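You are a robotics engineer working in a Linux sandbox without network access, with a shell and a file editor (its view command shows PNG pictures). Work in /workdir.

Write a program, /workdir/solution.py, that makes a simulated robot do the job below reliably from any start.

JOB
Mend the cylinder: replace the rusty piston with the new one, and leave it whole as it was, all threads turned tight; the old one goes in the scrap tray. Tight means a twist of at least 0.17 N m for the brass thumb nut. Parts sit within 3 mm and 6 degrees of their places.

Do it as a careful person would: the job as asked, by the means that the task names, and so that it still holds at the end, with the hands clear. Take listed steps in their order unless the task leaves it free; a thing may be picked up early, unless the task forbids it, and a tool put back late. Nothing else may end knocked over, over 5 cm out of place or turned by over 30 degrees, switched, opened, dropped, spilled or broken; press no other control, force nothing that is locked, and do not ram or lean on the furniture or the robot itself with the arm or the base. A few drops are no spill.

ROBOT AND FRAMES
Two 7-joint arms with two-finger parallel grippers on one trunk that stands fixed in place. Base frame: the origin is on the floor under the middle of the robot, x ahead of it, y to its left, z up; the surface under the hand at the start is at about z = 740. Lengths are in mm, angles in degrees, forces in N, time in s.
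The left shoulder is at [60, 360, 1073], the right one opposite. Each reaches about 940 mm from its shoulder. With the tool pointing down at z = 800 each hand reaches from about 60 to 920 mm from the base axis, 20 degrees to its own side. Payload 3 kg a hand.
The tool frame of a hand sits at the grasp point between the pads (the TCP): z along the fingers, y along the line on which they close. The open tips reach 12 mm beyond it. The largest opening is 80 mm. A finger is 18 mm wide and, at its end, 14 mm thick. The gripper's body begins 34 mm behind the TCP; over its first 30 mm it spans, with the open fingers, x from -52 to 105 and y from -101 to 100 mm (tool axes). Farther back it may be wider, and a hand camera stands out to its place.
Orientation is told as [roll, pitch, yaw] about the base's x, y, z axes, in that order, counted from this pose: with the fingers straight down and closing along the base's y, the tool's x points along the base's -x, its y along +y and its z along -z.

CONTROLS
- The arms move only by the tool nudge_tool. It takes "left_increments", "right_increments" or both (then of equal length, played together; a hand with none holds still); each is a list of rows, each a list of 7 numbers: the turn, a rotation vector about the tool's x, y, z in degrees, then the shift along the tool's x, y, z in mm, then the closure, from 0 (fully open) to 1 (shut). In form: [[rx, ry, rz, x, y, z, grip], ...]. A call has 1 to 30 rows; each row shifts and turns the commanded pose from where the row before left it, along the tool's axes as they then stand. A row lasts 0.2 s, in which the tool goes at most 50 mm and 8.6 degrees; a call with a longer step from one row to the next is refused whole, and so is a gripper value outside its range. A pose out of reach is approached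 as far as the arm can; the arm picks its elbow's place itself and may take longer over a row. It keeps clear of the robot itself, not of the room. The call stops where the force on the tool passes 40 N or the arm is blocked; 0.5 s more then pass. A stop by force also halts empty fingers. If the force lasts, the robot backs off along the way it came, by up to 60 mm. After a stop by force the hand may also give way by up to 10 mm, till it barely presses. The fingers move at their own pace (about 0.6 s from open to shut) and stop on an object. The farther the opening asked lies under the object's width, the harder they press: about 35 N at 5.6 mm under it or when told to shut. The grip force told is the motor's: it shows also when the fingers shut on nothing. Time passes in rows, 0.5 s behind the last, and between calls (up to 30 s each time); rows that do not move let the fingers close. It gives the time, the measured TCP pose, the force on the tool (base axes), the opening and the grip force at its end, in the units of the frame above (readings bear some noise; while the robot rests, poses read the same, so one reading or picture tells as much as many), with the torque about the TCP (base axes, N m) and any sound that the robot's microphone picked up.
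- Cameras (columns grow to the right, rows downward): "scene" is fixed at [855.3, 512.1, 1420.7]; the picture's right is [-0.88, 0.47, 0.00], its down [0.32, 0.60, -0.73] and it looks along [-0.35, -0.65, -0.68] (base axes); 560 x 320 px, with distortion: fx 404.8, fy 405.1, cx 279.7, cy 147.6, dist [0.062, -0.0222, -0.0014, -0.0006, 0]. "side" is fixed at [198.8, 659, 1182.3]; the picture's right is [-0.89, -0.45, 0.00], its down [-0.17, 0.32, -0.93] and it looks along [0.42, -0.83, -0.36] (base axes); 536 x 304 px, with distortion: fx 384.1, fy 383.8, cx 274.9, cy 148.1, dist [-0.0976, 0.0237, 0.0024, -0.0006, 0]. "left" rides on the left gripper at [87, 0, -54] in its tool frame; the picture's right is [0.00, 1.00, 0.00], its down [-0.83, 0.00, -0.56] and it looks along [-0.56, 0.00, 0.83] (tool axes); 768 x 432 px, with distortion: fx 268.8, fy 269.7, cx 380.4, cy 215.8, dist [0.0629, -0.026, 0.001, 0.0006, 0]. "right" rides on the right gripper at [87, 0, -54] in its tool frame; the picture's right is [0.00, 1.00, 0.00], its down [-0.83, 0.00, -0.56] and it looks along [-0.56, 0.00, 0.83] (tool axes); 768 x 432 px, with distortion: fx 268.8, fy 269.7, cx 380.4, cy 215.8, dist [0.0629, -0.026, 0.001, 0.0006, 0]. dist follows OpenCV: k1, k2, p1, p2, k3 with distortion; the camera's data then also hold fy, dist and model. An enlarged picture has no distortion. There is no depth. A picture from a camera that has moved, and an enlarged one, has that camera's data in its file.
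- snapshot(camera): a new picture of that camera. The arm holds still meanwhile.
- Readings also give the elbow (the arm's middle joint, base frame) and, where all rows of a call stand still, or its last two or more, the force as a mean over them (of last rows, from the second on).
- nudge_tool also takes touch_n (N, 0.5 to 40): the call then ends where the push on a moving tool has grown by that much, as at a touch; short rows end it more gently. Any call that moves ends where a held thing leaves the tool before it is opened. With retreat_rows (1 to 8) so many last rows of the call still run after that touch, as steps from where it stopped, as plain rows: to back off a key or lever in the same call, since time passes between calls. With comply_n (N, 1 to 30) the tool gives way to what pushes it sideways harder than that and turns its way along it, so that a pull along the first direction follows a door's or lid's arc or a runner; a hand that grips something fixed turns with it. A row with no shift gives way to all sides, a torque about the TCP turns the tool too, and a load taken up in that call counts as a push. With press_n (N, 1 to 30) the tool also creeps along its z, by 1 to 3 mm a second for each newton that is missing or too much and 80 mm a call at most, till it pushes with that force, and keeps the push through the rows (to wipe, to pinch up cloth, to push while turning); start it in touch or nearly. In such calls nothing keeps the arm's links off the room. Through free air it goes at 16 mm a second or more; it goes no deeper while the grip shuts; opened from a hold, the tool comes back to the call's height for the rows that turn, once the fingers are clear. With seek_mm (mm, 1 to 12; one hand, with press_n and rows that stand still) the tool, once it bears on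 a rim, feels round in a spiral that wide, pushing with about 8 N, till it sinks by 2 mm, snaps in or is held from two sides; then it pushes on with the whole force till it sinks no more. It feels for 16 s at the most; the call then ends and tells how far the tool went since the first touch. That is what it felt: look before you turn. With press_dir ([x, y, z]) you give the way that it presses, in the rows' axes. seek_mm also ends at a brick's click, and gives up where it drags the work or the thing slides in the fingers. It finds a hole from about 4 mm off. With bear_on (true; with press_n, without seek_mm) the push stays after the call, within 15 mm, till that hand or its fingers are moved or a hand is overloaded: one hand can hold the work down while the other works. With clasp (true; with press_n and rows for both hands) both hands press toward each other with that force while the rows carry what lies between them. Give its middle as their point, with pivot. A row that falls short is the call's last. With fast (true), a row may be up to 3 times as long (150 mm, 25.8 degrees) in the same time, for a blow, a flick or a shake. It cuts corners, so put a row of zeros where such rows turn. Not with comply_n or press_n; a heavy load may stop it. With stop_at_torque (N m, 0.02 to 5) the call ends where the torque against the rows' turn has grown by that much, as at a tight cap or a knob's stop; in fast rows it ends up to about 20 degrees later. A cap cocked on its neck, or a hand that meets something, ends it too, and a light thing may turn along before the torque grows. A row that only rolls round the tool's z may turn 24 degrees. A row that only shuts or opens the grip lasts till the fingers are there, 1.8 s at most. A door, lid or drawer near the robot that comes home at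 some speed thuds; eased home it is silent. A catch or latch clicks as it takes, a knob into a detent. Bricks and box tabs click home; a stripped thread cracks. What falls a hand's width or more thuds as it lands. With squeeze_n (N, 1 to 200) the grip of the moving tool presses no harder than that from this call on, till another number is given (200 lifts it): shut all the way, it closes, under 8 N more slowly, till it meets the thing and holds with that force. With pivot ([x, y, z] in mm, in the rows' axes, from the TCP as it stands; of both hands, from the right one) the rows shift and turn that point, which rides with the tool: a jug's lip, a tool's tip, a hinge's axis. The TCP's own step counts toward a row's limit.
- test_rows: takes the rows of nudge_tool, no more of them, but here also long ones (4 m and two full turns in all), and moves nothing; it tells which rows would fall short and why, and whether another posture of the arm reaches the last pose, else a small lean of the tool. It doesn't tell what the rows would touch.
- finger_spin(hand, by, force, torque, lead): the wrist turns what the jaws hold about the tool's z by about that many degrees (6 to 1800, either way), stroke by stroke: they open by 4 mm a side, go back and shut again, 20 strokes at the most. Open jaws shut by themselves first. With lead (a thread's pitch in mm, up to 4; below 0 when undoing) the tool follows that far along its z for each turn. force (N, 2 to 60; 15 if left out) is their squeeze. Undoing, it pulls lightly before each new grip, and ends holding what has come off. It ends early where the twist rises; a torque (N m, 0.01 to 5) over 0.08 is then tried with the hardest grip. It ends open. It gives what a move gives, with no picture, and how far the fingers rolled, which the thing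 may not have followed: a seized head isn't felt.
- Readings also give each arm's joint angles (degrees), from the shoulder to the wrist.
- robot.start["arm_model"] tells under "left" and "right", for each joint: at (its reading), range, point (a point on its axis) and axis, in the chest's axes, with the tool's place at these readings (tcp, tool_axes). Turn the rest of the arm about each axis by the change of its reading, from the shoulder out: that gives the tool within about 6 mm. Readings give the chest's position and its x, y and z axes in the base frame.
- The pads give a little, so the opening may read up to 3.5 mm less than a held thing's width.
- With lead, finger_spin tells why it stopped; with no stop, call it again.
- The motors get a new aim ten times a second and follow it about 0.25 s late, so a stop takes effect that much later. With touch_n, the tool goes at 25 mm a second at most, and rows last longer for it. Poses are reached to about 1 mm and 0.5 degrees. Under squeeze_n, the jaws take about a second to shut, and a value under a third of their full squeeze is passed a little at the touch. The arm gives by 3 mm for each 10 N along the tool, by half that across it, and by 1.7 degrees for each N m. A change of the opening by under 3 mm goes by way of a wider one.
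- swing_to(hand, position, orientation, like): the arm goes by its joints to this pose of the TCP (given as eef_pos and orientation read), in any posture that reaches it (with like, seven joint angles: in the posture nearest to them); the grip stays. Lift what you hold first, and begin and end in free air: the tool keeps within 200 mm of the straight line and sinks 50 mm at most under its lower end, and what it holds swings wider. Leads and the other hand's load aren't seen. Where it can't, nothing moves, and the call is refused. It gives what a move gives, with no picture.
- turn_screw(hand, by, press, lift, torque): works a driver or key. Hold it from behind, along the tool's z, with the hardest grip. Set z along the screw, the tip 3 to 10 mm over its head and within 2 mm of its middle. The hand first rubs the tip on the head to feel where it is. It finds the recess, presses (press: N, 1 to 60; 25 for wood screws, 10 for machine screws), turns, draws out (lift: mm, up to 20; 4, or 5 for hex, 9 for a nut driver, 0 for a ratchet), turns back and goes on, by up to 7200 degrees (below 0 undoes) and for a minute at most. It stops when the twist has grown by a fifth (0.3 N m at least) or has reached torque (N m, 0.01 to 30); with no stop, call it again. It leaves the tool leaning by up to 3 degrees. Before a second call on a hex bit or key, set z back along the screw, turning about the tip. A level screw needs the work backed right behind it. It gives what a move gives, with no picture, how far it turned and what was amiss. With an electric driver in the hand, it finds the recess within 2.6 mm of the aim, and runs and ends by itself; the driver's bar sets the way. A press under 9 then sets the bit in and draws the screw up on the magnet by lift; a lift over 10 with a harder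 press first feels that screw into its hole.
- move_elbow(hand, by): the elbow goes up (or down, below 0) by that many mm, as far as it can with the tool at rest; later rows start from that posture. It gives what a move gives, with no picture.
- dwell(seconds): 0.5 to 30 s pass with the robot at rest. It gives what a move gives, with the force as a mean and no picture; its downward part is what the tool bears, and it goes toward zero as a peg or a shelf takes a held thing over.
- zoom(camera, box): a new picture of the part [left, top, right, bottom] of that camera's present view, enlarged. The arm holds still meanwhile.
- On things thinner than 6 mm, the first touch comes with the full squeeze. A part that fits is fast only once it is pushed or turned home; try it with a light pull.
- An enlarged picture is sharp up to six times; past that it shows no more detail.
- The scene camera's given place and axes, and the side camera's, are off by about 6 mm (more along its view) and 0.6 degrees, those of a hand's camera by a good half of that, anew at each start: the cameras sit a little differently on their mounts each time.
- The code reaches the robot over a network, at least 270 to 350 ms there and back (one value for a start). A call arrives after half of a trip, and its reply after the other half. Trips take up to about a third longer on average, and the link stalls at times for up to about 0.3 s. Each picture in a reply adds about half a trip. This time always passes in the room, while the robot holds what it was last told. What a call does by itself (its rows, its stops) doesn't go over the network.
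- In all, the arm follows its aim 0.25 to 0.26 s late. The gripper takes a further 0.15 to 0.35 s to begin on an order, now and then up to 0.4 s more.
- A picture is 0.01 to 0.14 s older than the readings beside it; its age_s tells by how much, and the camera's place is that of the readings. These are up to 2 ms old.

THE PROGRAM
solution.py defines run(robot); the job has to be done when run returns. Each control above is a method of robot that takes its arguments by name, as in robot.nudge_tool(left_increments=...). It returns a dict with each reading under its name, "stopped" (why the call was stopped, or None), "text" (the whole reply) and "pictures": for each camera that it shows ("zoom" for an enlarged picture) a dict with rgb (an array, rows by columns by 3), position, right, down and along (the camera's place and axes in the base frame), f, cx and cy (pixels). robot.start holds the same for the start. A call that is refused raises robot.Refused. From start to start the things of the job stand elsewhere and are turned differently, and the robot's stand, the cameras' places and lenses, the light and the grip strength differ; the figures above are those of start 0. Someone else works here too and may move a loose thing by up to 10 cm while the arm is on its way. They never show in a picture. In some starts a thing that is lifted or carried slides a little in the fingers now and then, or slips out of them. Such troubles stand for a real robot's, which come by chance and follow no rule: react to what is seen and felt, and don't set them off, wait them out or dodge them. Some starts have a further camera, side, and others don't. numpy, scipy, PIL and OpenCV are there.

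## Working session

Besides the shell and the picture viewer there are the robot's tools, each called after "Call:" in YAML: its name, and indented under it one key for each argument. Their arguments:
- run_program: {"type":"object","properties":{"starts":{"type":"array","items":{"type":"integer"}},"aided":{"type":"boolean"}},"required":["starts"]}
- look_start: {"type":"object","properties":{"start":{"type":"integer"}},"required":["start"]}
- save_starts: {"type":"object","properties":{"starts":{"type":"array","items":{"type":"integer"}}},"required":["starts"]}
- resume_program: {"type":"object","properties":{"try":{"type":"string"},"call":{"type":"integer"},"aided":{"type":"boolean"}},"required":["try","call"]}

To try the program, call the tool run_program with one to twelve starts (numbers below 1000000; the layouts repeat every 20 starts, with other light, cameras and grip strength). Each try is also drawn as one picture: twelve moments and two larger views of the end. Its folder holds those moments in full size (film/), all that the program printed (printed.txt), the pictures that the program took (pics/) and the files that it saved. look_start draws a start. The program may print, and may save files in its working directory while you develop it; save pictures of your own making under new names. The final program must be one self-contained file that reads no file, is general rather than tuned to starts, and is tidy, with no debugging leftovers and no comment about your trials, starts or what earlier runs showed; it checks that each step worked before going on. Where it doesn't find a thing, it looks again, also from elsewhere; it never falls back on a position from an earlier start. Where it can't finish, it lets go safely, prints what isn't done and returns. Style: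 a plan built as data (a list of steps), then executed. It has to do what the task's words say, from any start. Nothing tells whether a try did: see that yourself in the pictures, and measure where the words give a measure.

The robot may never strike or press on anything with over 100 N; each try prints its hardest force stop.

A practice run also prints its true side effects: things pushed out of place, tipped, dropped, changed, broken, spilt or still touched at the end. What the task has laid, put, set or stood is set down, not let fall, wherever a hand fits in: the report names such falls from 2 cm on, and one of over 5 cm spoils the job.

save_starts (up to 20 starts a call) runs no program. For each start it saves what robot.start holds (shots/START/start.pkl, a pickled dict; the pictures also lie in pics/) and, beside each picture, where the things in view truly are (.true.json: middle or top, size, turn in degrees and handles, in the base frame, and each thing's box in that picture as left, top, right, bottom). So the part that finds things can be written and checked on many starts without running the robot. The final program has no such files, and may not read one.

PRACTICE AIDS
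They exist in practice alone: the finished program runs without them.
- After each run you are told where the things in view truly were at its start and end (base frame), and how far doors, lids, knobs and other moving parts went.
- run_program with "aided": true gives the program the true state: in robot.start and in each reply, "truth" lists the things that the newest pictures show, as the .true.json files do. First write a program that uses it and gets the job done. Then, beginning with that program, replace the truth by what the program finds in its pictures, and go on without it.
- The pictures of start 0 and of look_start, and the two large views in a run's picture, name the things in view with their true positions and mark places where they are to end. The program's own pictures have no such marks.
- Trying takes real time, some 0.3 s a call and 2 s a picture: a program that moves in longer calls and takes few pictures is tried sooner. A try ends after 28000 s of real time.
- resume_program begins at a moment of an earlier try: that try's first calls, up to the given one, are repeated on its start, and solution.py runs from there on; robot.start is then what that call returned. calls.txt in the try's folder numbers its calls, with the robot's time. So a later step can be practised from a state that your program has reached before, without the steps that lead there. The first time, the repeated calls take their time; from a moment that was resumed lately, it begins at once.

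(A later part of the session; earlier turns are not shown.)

```bash
cd /workdir; cat src/p1.py src/p2.py
```

```text
"""Mend the demonstration cylinder: swap its rusty piston for the new one.

The hand cameras are calibrated on the thumb nuts, every part is looked at
just before it is gripped or fitted, and every step checks its own result.
Lengths are in mm, angles in degrees; a pose is a 4 x 4 matrix in the base frame.
"""
from dataclasses import dataclass
from itertools import product

import cv2
import numpy as np
from scipy.ndimage import map_coordinates
from scipy.optimize import least_squares
from scipy.spatial.transform import Rotation


class Setback(Exception):
    """A step did not work out and may be tried again."""


# ---------------------------------------------------------------- geometry

def frame(shift=(0, 0, 0), turn=(0, 0, 0)):
    """The pose with this position and this rotation vector."""
    pose = np.eye(4)
    pose[:3, :3] = cv2.Rodrigues(np.radians(np.array(turn, float)))[0]
    pose[:3, 3] = shift
    return pose


def upright(position, yaw=0.0):
    return frame(position, (0, 0, yaw))


def raised(pose, by):
    return frame((0, 0, by)) @ pose


def inverse(pose):
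    return np.linalg.inv(pose)


def apply(pose, points):
    return np.asarray(points, float) @ pose[:3, :3].T + pose[:3, 3]


def turn_of(pose):
    return np.degrees(Rotation.from_matrix(pose[:3, :3]).as_rotvec())


def yaw_of(pose):
    return np.degrees(np.arctan2(-pose[0, 1], pose[1, 1]))


def tilt_of(pose):
    return np.degrees(np.arccos(np.clip(pose[2, 2], -1, 1)))


def apart(one, other):
    return np.linalg.norm(one[:3, 3] - other[:3, 3])


def nearest_angle(angle, to, period=360.0):
    return angle + period * round((to - angle) / period)


FINGERS_DOWN = np.diag([-1.0, 1.0, -1.0, 1.0])


def tool_pose(position, yaw, lean=0.0):
    """The tool pointing down; a positive lean swings the fingers away from the camera."""
    return upright(position, yaw) @ frame(turn=(0, -lean, 0)) @ FINGERS_DOWN


COMPASS = np.array([[np.cos(a), np.sin(a)] for a in np.radians(np.arange(0, 360, 5))])


def lathe(*profile):
    """Points on a round body with these (radius, height) circles."""
    return np.concatenate([np.c_[r * COMPASS, np.full(len(COMPASS), z)] for r, z in profile])


def slab(half_x, half_y, heights, corner=0.0):
    """Points on a box with rounded upright edges."""
    ring = np.sign(COMPASS + 1e-9) * [half_x - corner, half_y - corner] + corner * COMPASS
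    return np.concatenate([np.c_[ring, np.full(len(ring), z)] for z in heights])


# ---------------------------------------------------------------- the things of the job

@dataclass(frozen=True, eq=False)
class Kind:
    """A sort of thing; its origin is the middle of its foot."""
    colour: str
    hull: np.ndarray        # its coloured patch stays inside the outline of these points
    core: np.ndarray        # and covers the outline of these
    blocks: tuple           # (half x, half y, top) of the boxes that a hand must miss
    grip_height: float = 0.0
    width: float = 0.0      # between the jaws
    opening: float = 0.0    # of the jaws on their way to it
    leans: tuple = (0,)     # at which it may be gripped
    is_round: bool = True

    @property
    def middle(self):
        return (self.hull.min(0) + self.hull.max(0)) / 2


NUT_RIM = ((11.8, 15.0), (12.4, 14.2))
BUSH_RIM = ((11.0, 26.0), (11.6, 25.2))
PISTON_HEAD = ((18.8, 0.0), (19.5, 0.8), (19.5, 16.2), (18.8, 17.0))
PISTON_LENGTH = 94.0
PISTON_BLOCKS = ((20, 20, 17), (6, 6, PISTON_LENGTH))
PISTON_LEANS = (0, 12, 24, -12)

NUT = Kind("brass", lathe(*NUT_RIM, (12.4, 3.5)), lathe(*NUT_RIM), ((13, 13, 15),), 15.0, 24.4, 33.0)
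COVER = Kind("brass", lathe(*BUSH_RIM, (11.6, 20.0)), lathe(*BUSH_RIM), ((58, 25, 26),), 21.0, 49.6, 68.0,
             is_round=False)
NEW_PISTON = Kind("blue", lathe(*PISTON_HEAD), lathe(*PISTON_HEAD), PISTON_BLOCKS, 72.0, 11.4, 34.0, PISTON_LEANS)
RUSTY_PISTON = Kind("rust", lathe(*PISTON_HEAD, (6.0, 80.0)), lathe(*PISTON_HEAD, (6.0, 80.0)), PISTON_BLOCKS,
                    72.0, 11.4, 34.0, PISTON_LEANS)
TRAY_SHELL = np.r_[slab(77, 57, (0,), 10), slab(80, 60, (30,), 10)]
TRAY = Kind("red", TRAY_SHELL, TRAY_SHELL, ((80, 60, 30),), is_round=False)

BASE_PLATE = (80.0, 60.0, 14.5)     # half x, half y and height of the bare metal faces
COVER_PLATE = (58.0, 25.0, 20.0)
CYLINDER_BLOCKS = ((80, 60, 15), (58, 28, 82), (47, 4, 107))
STUD_OFFSET = 44.0                  # from the bore's axis, along the cylinder's x
NUT_SEAT, COVER_SEAT, PISTON_SEAT = 96.0, 76.0, 34.0
BARREL_TOP, STUD_TOP, ROD_TOP = 82.0, 107.0, 128.0
TRAY_FLOOR = 4.0
THREAD_LENGTH, THREAD_PITCH = 6.0, 1.0
TABLE_LEVEL = 740.0
MAT_LEVEL = TABLE_LEVEL + 12.0
LEAFLET_GAP, LEAFLET_SLOPE, LEAFLET_TOP = 20.0, np.radians(26), 1005.0  # it leans back from behind the mat


@dataclass(eq=False)
class Thing:
    name: str
    kind: Kind
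    seat: np.ndarray = None     # its place in the cylinder's frame
    entry: float = 0.0          # how far over that place it first meets the cylinder
    fitted: bool = False        # whether it is on the cylinder
    backed_off: float = 0.0     # how far up its thread it is
    pose: np.ndarray = None     # where it was last seen while loose
    sure: bool = False          # whether that pose was measured from close by


# ---------------------------------------------------------------- pictures

MAT_COLOUR = np.array([0.67, 1.0, 0.97])


@dataclass
class Patch:
    """A connected area of one colour, in undistorted picture coordinates at unit distance."""
    edge: np.ndarray
    middle: np.ndarray
    area: float


def middle_and_area(outline):
    """Of an outline given in thousandths."""
    moments = cv2.moments(outline)
    area = max(moments["m00"], 1e-9)
    return np.array([moments["m10"], moments["m01"]]) / area / 1000, area / 1e6


def white_balance(picture, otherwise):
    """The gains that give the mat its own colour in this camera."""
    pixels = picture["rgb"].reshape(-1, 3).astype(float)
    r, g, b = pixels.T
    on_mat = (g - r > 0.1 * (g + r + 10)) & (abs(b - g) < 0.15 * (b + g + 10)) & (g > 30)
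    if on_mat.mean() < 0.05:
        return otherwise
    seen = np.median(pixels[on_mat], axis=0)
    return MAT_COLOUR * seen[1] / seen


def camera_pose(picture):
    pose = frame(picture["position"])
    axes = np.array([picture["right"], picture["down"], picture["along"]]).T
    pose[:3, :3] = Rotation.from_matrix(axes).as_matrix()
    return pose


class Lens:
    def __init__(self, picture):
        self.focal = np.array([picture["f"], picture.get("fy", picture["f"])], float)
        self.centre = np.array([picture["cx"], picture["cy"]], float)
        self.bend = np.array(picture.get("dist", np.zeros(5)), float)
        self.size = np.array(picture["rgb"].shape[1::-1])

    def pixels(self, points):
        """Where points, given in the camera's frame, show; far outside if they do not."""
        x, y = (points[..., i] / np.maximum(points[..., 2], 1e-3) for i in (0, 1))
        k1, k2, p1, p2, k3 = self.bend
        shrink = np.minimum(1.0, 2.0 / np.maximum(np.hypot(x, y), 1e-9))
        x, y = x * shrink, y * shrink
        rr = x * x + y * y
        radial = 1 + rr * (k1 + rr * (k2 + rr * k3))
        bent = np.stack([x * radial + 2 * p1 * x * y + p2 * (rr + 2 * x * x),
                         y * radial + 2 * p2 * x * y + p1 * (rr + 2 * y * y)], axis=-1)
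        return bent / shrink[..., None] * self.focal + self.centre

    def rays(self, pixels):
        bent = (np.asarray(pixels, float) - self.centre) / self.focal
        return cv2.undistortPoints(bent.reshape(-1, 1, 2), np.eye(3), self.bend).reshape(-1, 2)


class View:
    """A picture, reduced to two colour contrasts, with the pose of its camera."""

    def __init__(self, picture, gains, correction=np.eye(4)):
        self.lens = Lens(picture)
        self.given = camera_pose(picture)
        self.pose = self.given @ correction
        r, g, b = cv2.split(cv2.GaussianBlur((picture["rgb"] * gains).astype(np.float32), (0, 0), 0.7))
        self.warm = (r - g) / (r + g + 10)
        self.yellow = (g - b) / (g + b + 10)
        self.light = g

    def mask(self, colour):
        warm, yellow = self.warm, self.yellow
        return {
            "mat": lambda: (warm < -0.11) & (abs(yellow) < 0.1),
            "metal": lambda: (abs(warm + 0.01) < 0.07) & (abs(yellow) < 0.1),
            "brass": lambda: (yellow > 0.31) & (warm > -0.12) & (warm < 0.22),
            "blue": lambda: (yellow < -0.13) & (warm < -0.08),
            "red": lambda: warm > 0.33,
            "rust": lambda: (warm > 0.11) & (warm < 0.36) & (yellow > 0.04) & (yellow < 0.3) & (yellow < 1.4 * warm),
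        }[colour]().astype(np.uint8)

    def sample(self, image, points, outside=np.nan):
        """The values of an image of this view at points in the room."""
        pixels = self.lens.pixels(apply(inverse(self.pose), points))
        return map_coordinates(image.astype(np.float32), [pixels[..., 1], pixels[..., 0]], order=1, cval=outside)

    def at_height(self, ray, height):
        direction = self.pose[:3, :3] @ [*ray, 1.0]
        return self.pose[:3, 3] + direction * (height - self.pose[2, 3]) / min(direction[2], -1e-3)

    def flattened(self, points):
        """Points in the room as undistorted picture coordinates."""
        local = apply(inverse(self.pose), points)
        return local[:, :2] / np.maximum(local[:, 2:], 1e-3)

    def patches(self, colour, near):
        """The patches of a colour, with gaps and specks of 2 mm at the point `near` smoothed away."""
        scale = self.lens.focal[0] / max(apply(inverse(self.pose), near)[2], 60.0)
        brush = cv2.getStructuringElement(cv2.MORPH_ELLIPSE, (2 * int(1.2 * scale + 0.5) + 1,) * 2)
        mask = cv2.morphologyEx(self.mask(colour), cv2.MORPH_CLOSE, brush)
        mask = cv2.morphologyEx(mask, cv2.MORPH_OPEN, brush)
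        found = []
        for contour in cv2.findContours(mask, cv2.RETR_EXTERNAL, cv2.CHAIN_APPROX_NONE)[0]:
            if len(contour) < 12:
                continue
            hull = cv2.convexHull(contour)
            points = contour[::max(1, len(contour) // 150), 0].astype(float)
            inside = np.all((points > 1) & (points < self.lens.size - 2), axis=1)
            outer = np.array([cv2.pointPolygonTest(hull, tuple(p), True) < 1 + 0.4 * scale for p in points])
            if (inside & outer).sum() < 8:
                continue
            points = points[inside & outer]
            outward = points - hull[:, 0].mean(0)
            points += 0.5 * outward / np.maximum(np.linalg.norm(outward, axis=1, keepdims=True), 1)
            outline = self.lens.rays(hull[:, 0]).astype(np.float32) * 1000
            found.append(Patch(self.lens.rays(points), *middle_and_area(outline)))
        return found

    def silhouette(self, points):
        """The outline of points in the room, in thousandths of undistorted picture coordinates."""
        return cv2.convexHull(self.flattened(points).astype(np.float32) * 1000)

    def match(self, patch, kind, pose):
        """How many mm a patch lies from where a thing would show, and what share of its area it has."""
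        middle, area = middle_and_area(self.silhouette(apply(pose, kind.hull)))
        depth = apply(inverse(self.pose) @ pose, kind.middle)[2]
        return np.linalg.norm(patch.middle - middle) * abs(depth), patch.area / area

    def patch_of(self, kind, pose, within):
        """The patch that shows a thing expected at this pose, or None."""
        matches = [(*self.match(patch, kind, pose), patch) for patch in self.patches(kind.colour, apply(pose, kind.middle))]
        matches = [(distance, patch) for distance, share, patch in matches if distance < within and 0.4 < share < 2.2]
        return min(matches, key=lambda match: match[0])[1] if matches else None

    def sightings(self, kind, level):
        """Poses of all that could be this kind of thing standing at this level, with their patches."""
        found = [(upright(self.at_height(patch.middle, level + kind.middle[2]) - kind.middle), patch)
                 for patch in self.patches(kind.colour, self.at_height((0, 0), level))]
        return [(pose, patch) for pose, patch in found if 0.45 < self.match(patch, kind, pose)[1] < 2.0]


def outline_miss(camera, edge, kind, pose):
    """By what angle, in radians, each ray of a patch's edge misses the outline of a thing."""
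    def beyond(points):
        local = apply(inverse(camera) @ pose, points)
        flat = local[:, :2] / np.maximum(local[:, 2:], 1.0)
        corners = flat[cv2.convexHull(flat.astype(np.float32), returnPoints=False)[:, 0]]
        normals = (np.roll(corners, -1, axis=0) - corners) @ [[0, -1], [1, 0]]
        normals /= np.linalg.norm(normals, axis=1, keepdims=True) + 1e-12
        return (edge @ normals.T - (corners * normals).sum(1)).max(1)
    return np.maximum(beyond(kind.hull), 0) + np.minimum(beyond(kind.core), 0)


def solve(misses, patches, spread, tolerance):
    """The values near zero that fit most misses to this tolerance, and the typical miss that is left.

    Errors along an edge hang together, so a patch counts as eight measurements.
    """
    def descend(start, scale):
        def residuals(values):
            miss = misses(values * spread)
            softened = np.sign(miss) * scale * np.sqrt(np.log1p((miss / scale) ** 2))
            return np.r_[softened * np.sqrt(8 * patches / len(miss)) / tolerance, values]
        return least_squares(residuals, start, ftol=1e-3, xtol=1e-4, max_nfev=25)

    zero = np.zeros(len(spread))
    best = min((descend(start, tolerance) for start in (zero, descend(zero, 30 * tolerance).x)), key=lambda fit: fit.cost)
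    return best.x * spread, np.percentile(abs(misses(best.x * spread)), 70)


def fit_outline(kind, seen, guess, spread, tolerance=0.3, pivot=None):
    """Fit a pose to (view, patch) pairs; gives it and the typical miss in mm.

    `spread` says how far it may stray from the guess: three shifts and three turns
    along the guess's own axes, about the pivot or the thing's middle; 0 holds one fast.
    """
    spread = np.array(spread, float)
    middle = frame(kind.middle if pivot is None else pivot)
    ranges = [apart(view.pose, guess @ frame(kind.middle)) for view, _ in seen]

    def pose_at(values):
        change = np.zeros(6)
        change[spread > 0] = values
        return guess @ middle @ frame(change[:3], change[3:]) @ inverse(middle)

    def misses(values):
        return np.concatenate([distance * outline_miss(view.pose, patch.edge, kind, pose_at(values))
                               for (view, patch), distance in zip(seen, ranges)])

    values, miss = solve(misses, len(seen), spread[spread > 0], tolerance)
    return pose_at(values), miss


def fit_tumbled(kind, seen, guess):
    """The best fit of a round thing that may lie any way round, and its miss."""
    middle = frame(kind.middle)
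    guesses = [guess @ middle @ frame(turn=(0, 0, yaw)) @ frame(turn=(0, tilt, 0)) @ inverse(middle)
               for yaw in range(0, 360, 60) for tilt in (40, 85)]
    return min((fit_outline(kind, seen, guess, (20, 20, 20, 60, 60, 0)) for guess in guesses), key=lambda fit: fit[1])


def fit_cameras(seen, cylinder):
    """Fit the cameras' mounting errors and the cylinder's pose to (camera, view, patch, nut) sightings."""
    cameras = sorted({camera for camera, *_ in seen})

    def unpack(values):
        corrections = {camera: frame(v[:3], v[3:]) for camera, v in zip(cameras, values[3:].reshape(-1, 6))}
        return corrections, cylinder @ upright((*values[:2], 0), values[2])

    def misses(values):
        corrections, pose = unpack(values)
        return np.concatenate([apart(view.given, cylinder @ nut.seat)
                               * outline_miss(view.given @ corrections[camera], patch.edge[::3], NUT, pose @ nut.seat)
                               for camera, view, patch, nut in seen])

    values, miss = solve(misses, len(seen), np.array([15, 15, 3] + [4, 4, 4, 0.4, 0.4, 0.4] * len(cameras)), 0.2)
    return (*unpack(values), miss)


def crossing(seen):
    """The point nearest to the rays through the middles of (view, patch) pairs."""
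    matrix, vector = np.zeros((3, 3)), np.zeros(3)
    for view, patch in seen:
        ray = view.pose[:3, :3] @ [*patch.middle, 1.0]
        across = np.eye(3) - np.outer(ray, ray) / (ray @ ray)
        matrix, vector = matrix + across, vector + across @ view.pose[:3, 3]
    return np.linalg.solve(matrix, vector)


def search_plate(view, plate, level, xs, ys):
    """The likeliest pose of a bare metal rectangle on the mat, and its score from 0 to 1."""
    half_x, half_y, top = plate
    cell = xs[1] - xs[0]
    points = np.stack([*np.meshgrid(xs, ys, indexing="ij"), np.full((len(xs), len(ys)), level + top)], axis=-1)
    mat, metal = (view.sample(view.mask(colour), points, 0.0) for colour in ("mat", "metal"))
    count = int((np.hypot(half_x, half_y) + 12) / cell)
    u, v = np.meshgrid(*[np.arange(-count, count + 1) * cell] * 2, indexing="ij")
    best = (None, 0.0)
    for yaw in range(0, 180, 4):
        c, s = np.cos(np.radians(yaw)), np.sin(np.radians(yaw))
        out = np.maximum(abs(c * u + s * v) - half_x, abs(c * v - s * u) - half_y)
        inner, outer = ((ring / ring.sum()).astype(np.float32) for ring in ((out < 0) & (out > -10), (out > 0) & (out < 10)))
        score = (cv2.filter2D(metal - mat, -1, inner, borderType=cv2.BORDER_CONSTANT)
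                 + cv2.filter2D(mat - metal, -1, outer, borderType=cv2.BORDER_CONSTANT)) / 2
        i, j = np.unravel_index(score.argmax(), score.shape)
        if score[i, j] > best[1]:
            best = (upright((xs[i], ys[j], level), yaw), float(score[i, j]))
    return best


def fit_plate(view, plate, guess, screen=None):
    """Fit an upright pose to the edges where a metal rectangle meets the mat; None if too few show.

    Edges behind or right beside the outline of the points `screen` do not count.
    """
    *half, top = plate
    spots, normals = [], []
    for axis in (0, 1):
        along = np.arange(5 - half[1 - axis], half[1 - axis] - 4, 2.0)
        for sign in (-1, 1):
            spots += [np.roll([sign * half[axis], a], axis) for a in along]
            normals += [np.roll([sign, 0], axis)] * len(along)
    spots, normals = np.array(spots), np.array(normals, float)
    if screen is not None:
        outline = view.silhouette(screen)
        rays = view.flattened(apply(guess, np.c_[spots, np.full(len(spots), top)]))
        shown = [cv2.pointPolygonTest(outline, tuple(1000 * ray), True) < -35 for ray in rays]
        spots, normals = spots[shown], normals[shown]
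    slopes = np.c_[normals, np.radians(spots[:, 0] * normals[:, 1] - spots[:, 1] * normals[:, 0]), np.ones(len(spots))]
    pose = guess
    for span in (9.0, 5.0, 3.5):
        lines = spots[:, None] + normals[:, None] * np.linspace(-span, span, 41)[:, None]
        warm = view.sample(view.warm, apply(pose, np.dstack([lines, np.full(lines.shape[:2], top)])))
        inner, outer = warm[:, :5].mean(1), warm[:, -5:].mean(1)
        clear = np.isfinite(warm).all(1) & (abs(inner + 0.01) < 0.065) & (outer < -0.12)
        if clear.sum() < 20:
            return None
        share = (warm[clear] - outer[clear, None]) / (inner - outer)[clear, None]
        edge = span * (2 * np.clip((share - 0.3) / 0.4, 0, 1).mean(1) - 1)
        fit = least_squares(lambda v: np.r_[slopes[clear] @ v - edge, 3 * (v[3] - 0.3)], np.zeros(4),
                            loss="cauchy", f_scale=span / 12)
        pose = pose @ upright((*fit.x[:2], 0), fit.x[2])
    agreeing = abs(normals[clear][abs(fit.fun[:-1]) < 0.6]).sum(0)
    return pose if agreeing.min() >= 10 and agreeing.sum() >= 0.3 * len(spots) else None
```

```bash
cd /workdir; cat src/p3.py src/p4.py
```

```text
# ---------------------------------------------------------------- an arm

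FINGER_LENGTH = 12.0        # beyond the TCP
WRIST_BEHIND, WRIST_ASIDE, WRIST_REACH = 207.0, 88.0, 700.0
ROLL_MIDDLE, ROLL_STROKE = -45.0, 288.0     # of the last joint


class Arm:
    """One arm with its gripper and hand camera."""

    def __init__(self, robot, name):
        self.robot, self.name = robot, name
        self.side = 1 if name == "right" else -1
        start = robot.start
        self.shoulder = np.add(start["chest position"], start["arm_model"][name]["point"][1])
        self.rest = tool_pose((350, -480 * self.side, 1100), 0)
        self.read(start)
        self.closure = 1 - min(self.opening, 80.0) / 80
        picture = start["pictures"][name]
        self.lens, self.gains = Lens(picture), white_balance(picture, np.ones(3))
        self.mounts = [inverse(self.pose) @ camera_pose(picture)]
        self.correction = np.eye(4)     # of the camera's given pose
        self.held = None
        self.grip = None                # the held thing's pose in the tool's frame
        self.grip_seen = None           # the same as the camera last made it out

    def read(self, reply):
        def reading(key):
            return reply[f"{self.name}_{key}"]
        self.pose = frame(reading("eef_pos"))
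        self.pose[:3, :3] = Rotation.from_euler("xyz", reading("orientation"), degrees=True).as_matrix()
        self.pose = self.pose @ FINGERS_DOWN
        self.force = np.array(reply.get(f"{self.name}_mean force", reading("ft_force")))
        self.twist = self.pose[:3, 2] @ reading("wrist_torque")
        self.opening = reading("opening")
        self.roll = reading("joint angles")[6]

    @property
    def mount(self):
        """The camera's given pose in the tool's frame, averaged over all looks."""
        return np.mean(self.mounts, axis=0)

    def look(self, points=None, margin=10.0):
        """A view through the hand camera, enlarged round these points if any are given."""
        if points is None:
            picture = self.robot.snapshot(camera=self.name)["pictures"][self.name]
            self.gains = white_balance(picture, self.gains)
        else:
            local = apply(inverse(self.pose @ self.mount @ self.correction), points)
            pixels = self.lens.pixels(local)
            border = margin * self.lens.focal[0] / max(local[:, 2].min(), 50.0)
            low = np.clip(pixels.min(0) - border, 0, self.lens.size - 40)
            high = np.clip(pixels.max(0) + border, low + 38, self.lens.size - 1)
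            picture = self.robot.zoom(camera=self.name, box=[int(v) for v in (*low, *high)])["pictures"]["zoom"]
        view = View(picture, self.gains, self.correction)
        self.mounts.append(inverse(self.pose) @ view.given)
        self.pose[:3, 3] = apply(view.given, inverse(self.mount)[:3, 3])
        return view

    def heading(self, pose):
        return np.degrees(np.arctan2(pose[1, 3] - self.shoulder[1], pose[0, 3] - self.shoulder[0]))

    def middle_yaw(self, pose):
        """The tool's yaw when it is at this place with the last joint in the middle of its range."""
        return self.heading(pose) - self.side * ROLL_MIDDLE

    def yaw(self):
        """The tool's yaw, counted on through whole turns as the last joint has it."""
        return nearest_angle(yaw_of(self.pose), self.heading(self.pose) - self.side * self.roll)

    def roll_room(self, way):
        """How far the tool can still roll clockwise (way 1) or the other way (-1)."""
        return ROLL_STROKE / 2 + way * (self.yaw() - self.middle_yaw(self.pose))

    def overreach(self, pose):
        """By how many mm a pose lies beyond comfortable reach."""
        x, y, z = apply(inverse(pose), self.shoulder)
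        return np.hypot(z + WRIST_BEHIND, np.hypot(x, y) - WRIST_ASIDE) - WRIST_REACH

    def row(self, turn=(0, 0, 0), shift=(0, 0, 0)):
        return [*map(float, turn), *map(float, shift), float(self.closure)]

    def jaw_rows(self, opening):
        self.closure = 1 - opening / 80
        return [self.row()]

    def roll_rows(self, angle, step=24.0):
        count = int(np.ceil(abs(angle) / step))
        return [self.row(turn=(0, 0, angle / count)) for _ in range(count)]

    def rows_through(self, targets, step):
        """Rows for straight moves from pose to pose; a wide turn goes the way that the last joint allows."""
        poses, first = [self.pose], self.yaw()
        for target in targets:
            here = poses[-1]
            last = nearest_angle(yaw_of(target), first)
            if abs(last - first) > 5:
                last = nearest_angle(last, self.middle_yaw(target))
            lean = frame(turn=(0, 0, -first)) @ here
            change = turn_of(inverse(lean) @ frame(turn=(0, 0, -last)) @ target)
            angle = abs(last - first) + np.linalg.norm(change)
            count = max(1, int(np.ceil(max(apart(here, target) / step, angle / 8))))
            for share in np.arange(1, count + 1) / count:
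                pose = frame(turn=(0, 0, first + share * (last - first))) @ lean @ frame(turn=share * change)
                pose[:3, 3] = here[:3, 3] + share * (target[:3, 3] - here[:3, 3])
                poses.append(pose)
            poses += poses[-1:] * (target is not targets[-1])
            first = last
        steps = [inverse(a) @ b for a, b in zip(poses, poses[1:])]
        return [self.row(turn_of(s), s[:3, 3]) for s in steps]

    def play(self, rows, **options):
        """Run rows; gives the reason if they were stopped. Notices a lost load."""
        stopped = None
        for first in range(0, len(rows), 30):
            reply = self.robot.nudge_tool(**{f"{self.name}_increments": rows[first:first + 30]}, **options)
            self.read(reply)
            stopped = reply["stopped"]
            if stopped:
                break
        if self.held:
            self.held.pose = self.pose @ self.grip
            if self.opening < self.held.kind.width / 2:
                lost, self.held = self.held, None
                lost.sure = False
                raise Setback(f"the {lost.name} slipped out of the fingers")
        return stopped

    def set_jaws(self, opening, **options):
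        self.play(self.jaw_rows(opening), **options)

    def move(self, *targets, step=35.0):
        """Move through free air."""
        stopped = self.play(self.rows_through(targets, step))
        if stopped or apart(self.pose, targets[-1]) > 12:
            raise Setback(f"the {self.name} arm did not get where it was going ({stopped})")

    def creep(self, target, force=6.0, step=5.0):
        """Move slowly until something is touched; gives whether it was."""
        return bool(self.play(self.rows_through([target], step), touch_n=force))

    def approach(self, target):
        """Creep to a pose where nothing should be in the way, and take out most of the error that is left."""
        for share in (1.0, 0.7, 0.7):
            error = target[:3, 3] - self.pose[:3, 3]
            if np.linalg.norm(error * (1, 1, 0.6)) < 1.0 and np.linalg.norm(turn_of(inverse(self.pose) @ target)) < 1.0:
                break
            if self.creep(frame((share - 1) * error) @ target):
                raise Setback(f"something is in the way of the {self.name} hand")

    def rise(self, height):
        if self.pose[2, 3] < height - 3:
            self.move(raised(self.pose, height - self.pose[2, 3]), step=20.0)


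# ---------------------------------------------------------------- the bench

CELL = 4.0
GRID_X, GRID_Y = np.arange(200, 1050, CELL), np.arange(-750, 750, CELL)
GRID = np.stack(np.meshgrid(GRID_X, GRID_Y, [MAT_LEVEL], indexing="ij"), axis=-1)[:, :, 0]
HAND_RADIUS = 146.0     # swept by the gripper's body as it rolls
BODY_BEHIND = 34.0


def hand_boxes(opening):
    """The hand as boxes in the tool's frame: lowest and highest corner of each."""
    tips, links = opening / 2 + 16, opening / 2 + 32
    return np.array([[(-10, -tips, -12), (10, tips, FINGER_LENGTH)],
                     [(-14, -links, -BODY_BEHIND), (14, links, -12)],
                     [(-52, -101, -200), (105, 101, -BODY_BEHIND)]])


def block_points(blocks):
    """Points all over the tops of (half x, half y, top) boxes."""
    def across(half):
        return np.linspace(-half, half, int(half / 6) + 2)
    return np.array([(x, y, top) for half_x, half_y, top in blocks for x in across(half_x) for y in across(half_y)])


class Bench:
    """What is known of the things on the table."""

    def __init__(self):
        self.nuts = [Thing(name, NUT, frame((side * STUD_OFFSET, 0, NUT_SEAT)), STUD_TOP - NUT_SEAT, True)
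                     for name, side in (("first nut", -1), ("second nut", 1))]
        self.tray = Thing("scrap tray", TRAY)
        self.things = {thing.name: thing for thing in (
            *self.nuts, self.tray,
            Thing("cover", COVER, frame((0, 0, COVER_SEAT)), ROD_TOP - COVER_SEAT, True),
            Thing("rusty piston", RUSTY_PISTON, frame((0, 0, PISTON_SEAT)), BARREL_TOP - PISTON_SEAT, True),
            Thing("new piston", NEW_PISTON, frame((0, 0, PISTON_SEAT)), BARREL_TOP - PISTON_SEAT))}
        self.cylinder = None
        self.mat_seen = np.zeros(GRID.shape[:2], np.uint8)
        self.mat, self.mat_half = None, None    # its x points away from the robot
        self.room = None                        # distance from each grid point to what is not bare mat

    def pose_of(self, thing):
        return raised(self.cylinder @ thing.seat, thing.backed_off) if thing.fitted else thing.pose

    def note_mat(self, view):
        """Take in where a view shows bare mat."""
        bare = view.sample(view.mask("mat"), GRID, 0.0) > 0.5
        bare = cv2.morphologyEx(bare.astype(np.uint8), cv2.MORPH_OPEN, np.ones((7, 7), np.uint8))
        self.room = CELL * cv2.distanceTransform(bare, cv2.DIST_L2, 5)
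        self.mat_seen |= bare
        count, labels, stats, _ = cv2.connectedComponentsWithStats(self.mat_seen)
        pieces = [i for i in range(1, count) if stats[i, cv2.CC_STAT_AREA] * CELL ** 2 > 10000]
        if not pieces:
            raise Setback("the mat is not in sight")
        points = GRID[np.isin(labels, pieces)][:, :2]
        middle, _, angle = cv2.minAreaRect(points.astype(np.float32))
        self.mat = upright((*middle, MAT_LEVEL), nearest_angle(angle, 0, 90))
        self.mat_half = abs((points - middle) @ self.mat[:2, :2]).max(0)

    def beyond_mat(self, pose):
        return (abs((inverse(self.mat) @ pose)[:2, 3]) - self.mat_half).max()

    def in_tray(self, pose, margin=0.0):
        return bool(np.all(abs((inverse(self.tray.pose) @ pose)[:2, 3]) < np.array(TRAY.blocks[0][:2]) - margin))

    def take_in(self, view, held):
        """Bring everything up to date from a wide view; gives the loose things that it shows."""
        self.note_mat(view)
        self.note_cylinder(view, 4.0)
        if self.cylinder is None:
            return []
        return [thing for thing in self.things.values()
                if not thing.fitted and thing is not held and self.note_thing(view, thing)]

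    def note_cylinder(self, view, tolerance):
        """Check the cylinder's place by its base plate and follow it if it has moved; gives whether it was seen."""
        def fit(guess):
            cover = self.things["cover"]
            where = guess @ cover.seat if cover.fitted else cover.pose
            return fit_plate(view, BASE_PLATE, guess, apply(where, slab(*COVER_PLATE[:2], (6, COVER_PLATE[2]))))

        pose = None if self.cylinder is None else fit(self.cylinder)
        if pose is None:
            pose, score = search_plate(view, BASE_PLATE, MAT_LEVEL, GRID_X, GRID_Y)
            pose = fit(pose) if score > 0.5 else None
        if pose is None:
            return False
        if self.cylinder is None:
            self.cylinder = pose
        pose = upright(pose[:3, 3], nearest_angle(yaw_of(pose), yaw_of(self.cylinder), 180))
        if max(apart(pose @ nut.seat, self.cylinder @ nut.seat) for nut in self.nuts) > tolerance:
            self.cylinder = pose
        return True

    def note_thing(self, view, thing):
        """Follow a loose thing to the nearest patch that could be it; gives whether there is one."""
        kind = thing.kind
        if thing.pose is not None and view.patch_of(kind, thing.pose, 8.0):
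            return True
        taken = [view.patch_of(other.kind, self.pose_of(other), 10.0) for other in self.things.values()
                 if other is not thing and other.kind.colour == kind.colour and self.pose_of(other) is not None]
        found = [(pose, patch) for pose, patch in view.sightings(kind, MAT_LEVEL)
                 if self.beyond_mat(pose) < 70
                 and not any(other and np.linalg.norm(other.middle - patch.middle) < 0.02 for other in taken)]
        if kind is TRAY:
            fits = [fit_outline(kind, [(view, patch)], pose @ upright((0, 0, 0), yaw), (50, 50, 0, 0, 0, 90), 1.0)
                    for pose, patch in found for yaw in (0, 60, 120)]
            poses = [pose for pose, miss in sorted(fits, key=lambda fit: fit[1])[:1] if miss < 8]
        elif kind is COVER:
            poses = [self.cover_round(view, pose, thing.pose) for pose, _ in found]
            poses = [pose for pose in poses if pose is not None]
        else:
            poses = [pose for pose, _ in found]
        if not poses:
            return False
        thing.pose = min(poses, key=lambda pose: self.beyond_mat(pose) if thing.pose is None else apart(pose, thing.pose))
        thing.sure = kind is TRAY
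        return True

    @staticmethod
    def cover_round(view, bush, before):
        """The cover's pose if its plate shows round this bush, else None."""
        xs, ys = (bush[i, 3] + np.arange(-90, 90, 2.0) for i in (0, 1))
        pose, score = search_plate(view, COVER_PLATE, MAT_LEVEL, xs, ys)
        if score < 0.55 or apart(pose, bush) > 15:
            return None
        return upright(pose[:3, 3], nearest_angle(yaw_of(pose), yaw_of(before), 180))

    def before_leaflet(self, points):
        """How far points are, along the table, from where the leaflet may lean."""
        local = apply(inverse(self.mat), points)
        return self.mat_half[0] + LEAFLET_GAP + (points[..., 2] - TABLE_LEVEL) * np.tan(LEAFLET_SLOPE) - local[..., 0]

    def free_height(self, pose, load=0.0):
        """The height from which a hand with a load this deep can go and turn anywhere near this place."""
        over_cylinder = MAT_LEVEL + ROD_TOP + 18 + max(load, FINGER_LENGTH)
        gap = self.before_leaflet(np.array([*pose[:2, 3], over_cylinder + BODY_BEHIND])) - HAND_RADIUS - 10
        return over_cylinder + np.clip(-gap / np.tan(LEAFLET_SLOPE), 0, max(0, LEAFLET_TOP - over_cylinder - 15))

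    def obstacles(self, but, at_cylinder):
        """Points on all that a hand must miss as it handles a thing."""
        bodies = [(thing.kind.blocks, self.pose_of(thing)) for thing in self.things.values()
                  if thing is not but and self.pose_of(thing) is not None and not (thing.fitted and at_cylinder)]
        if not at_cylinder:
            bodies.append((CYLINDER_BLOCKS, self.cylinder))
        return np.concatenate([apply(pose, block_points(blocks)) for blocks, pose in bodies])

    def clearance(self, tool, opening, obstacles):
        """The smallest gap between the hand and the obstacles, the leaflet or the mat."""
        boxes = hand_boxes(opening)
        local = apply(inverse(tool), obstacles)[:, None]
        gap = np.maximum(boxes[:, 0] - local, local - boxes[:, 1]).max(2).min()
        corners = apply(tool, [corner for box in boxes for corner in product(*box.T)])
        return min(gap, self.before_leaflet(corners).min(), corners[-8:, 2].min() - MAT_LEVEL)

    def parking(self, thing, arms):
        """Poses on bare mat for a thing: roomy, near the cylinder and in reach of both arms if that can be."""
        radius = np.hypot(*thing.kind.blocks[0][:2])
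        spots, room = GRID[::5, ::5].reshape(-1, 3), self.room[::5, ::5].ravel()
        spots, room = spots[room > radius + 12], room[room > radius + 12]
        far = np.max([np.linalg.norm((spots - arm.shoulder)[:, :2], axis=1) for arm in arms], axis=0)
        score = (abs(np.linalg.norm(spots - self.cylinder[:3, 3], axis=1) - 180)
                 + 3 * np.maximum(0, radius + 45 - room) + 0.7 * np.maximum(0, far - 740))
        return [upright(spot) for spot in spots[np.argsort(score)[:40]]]
```

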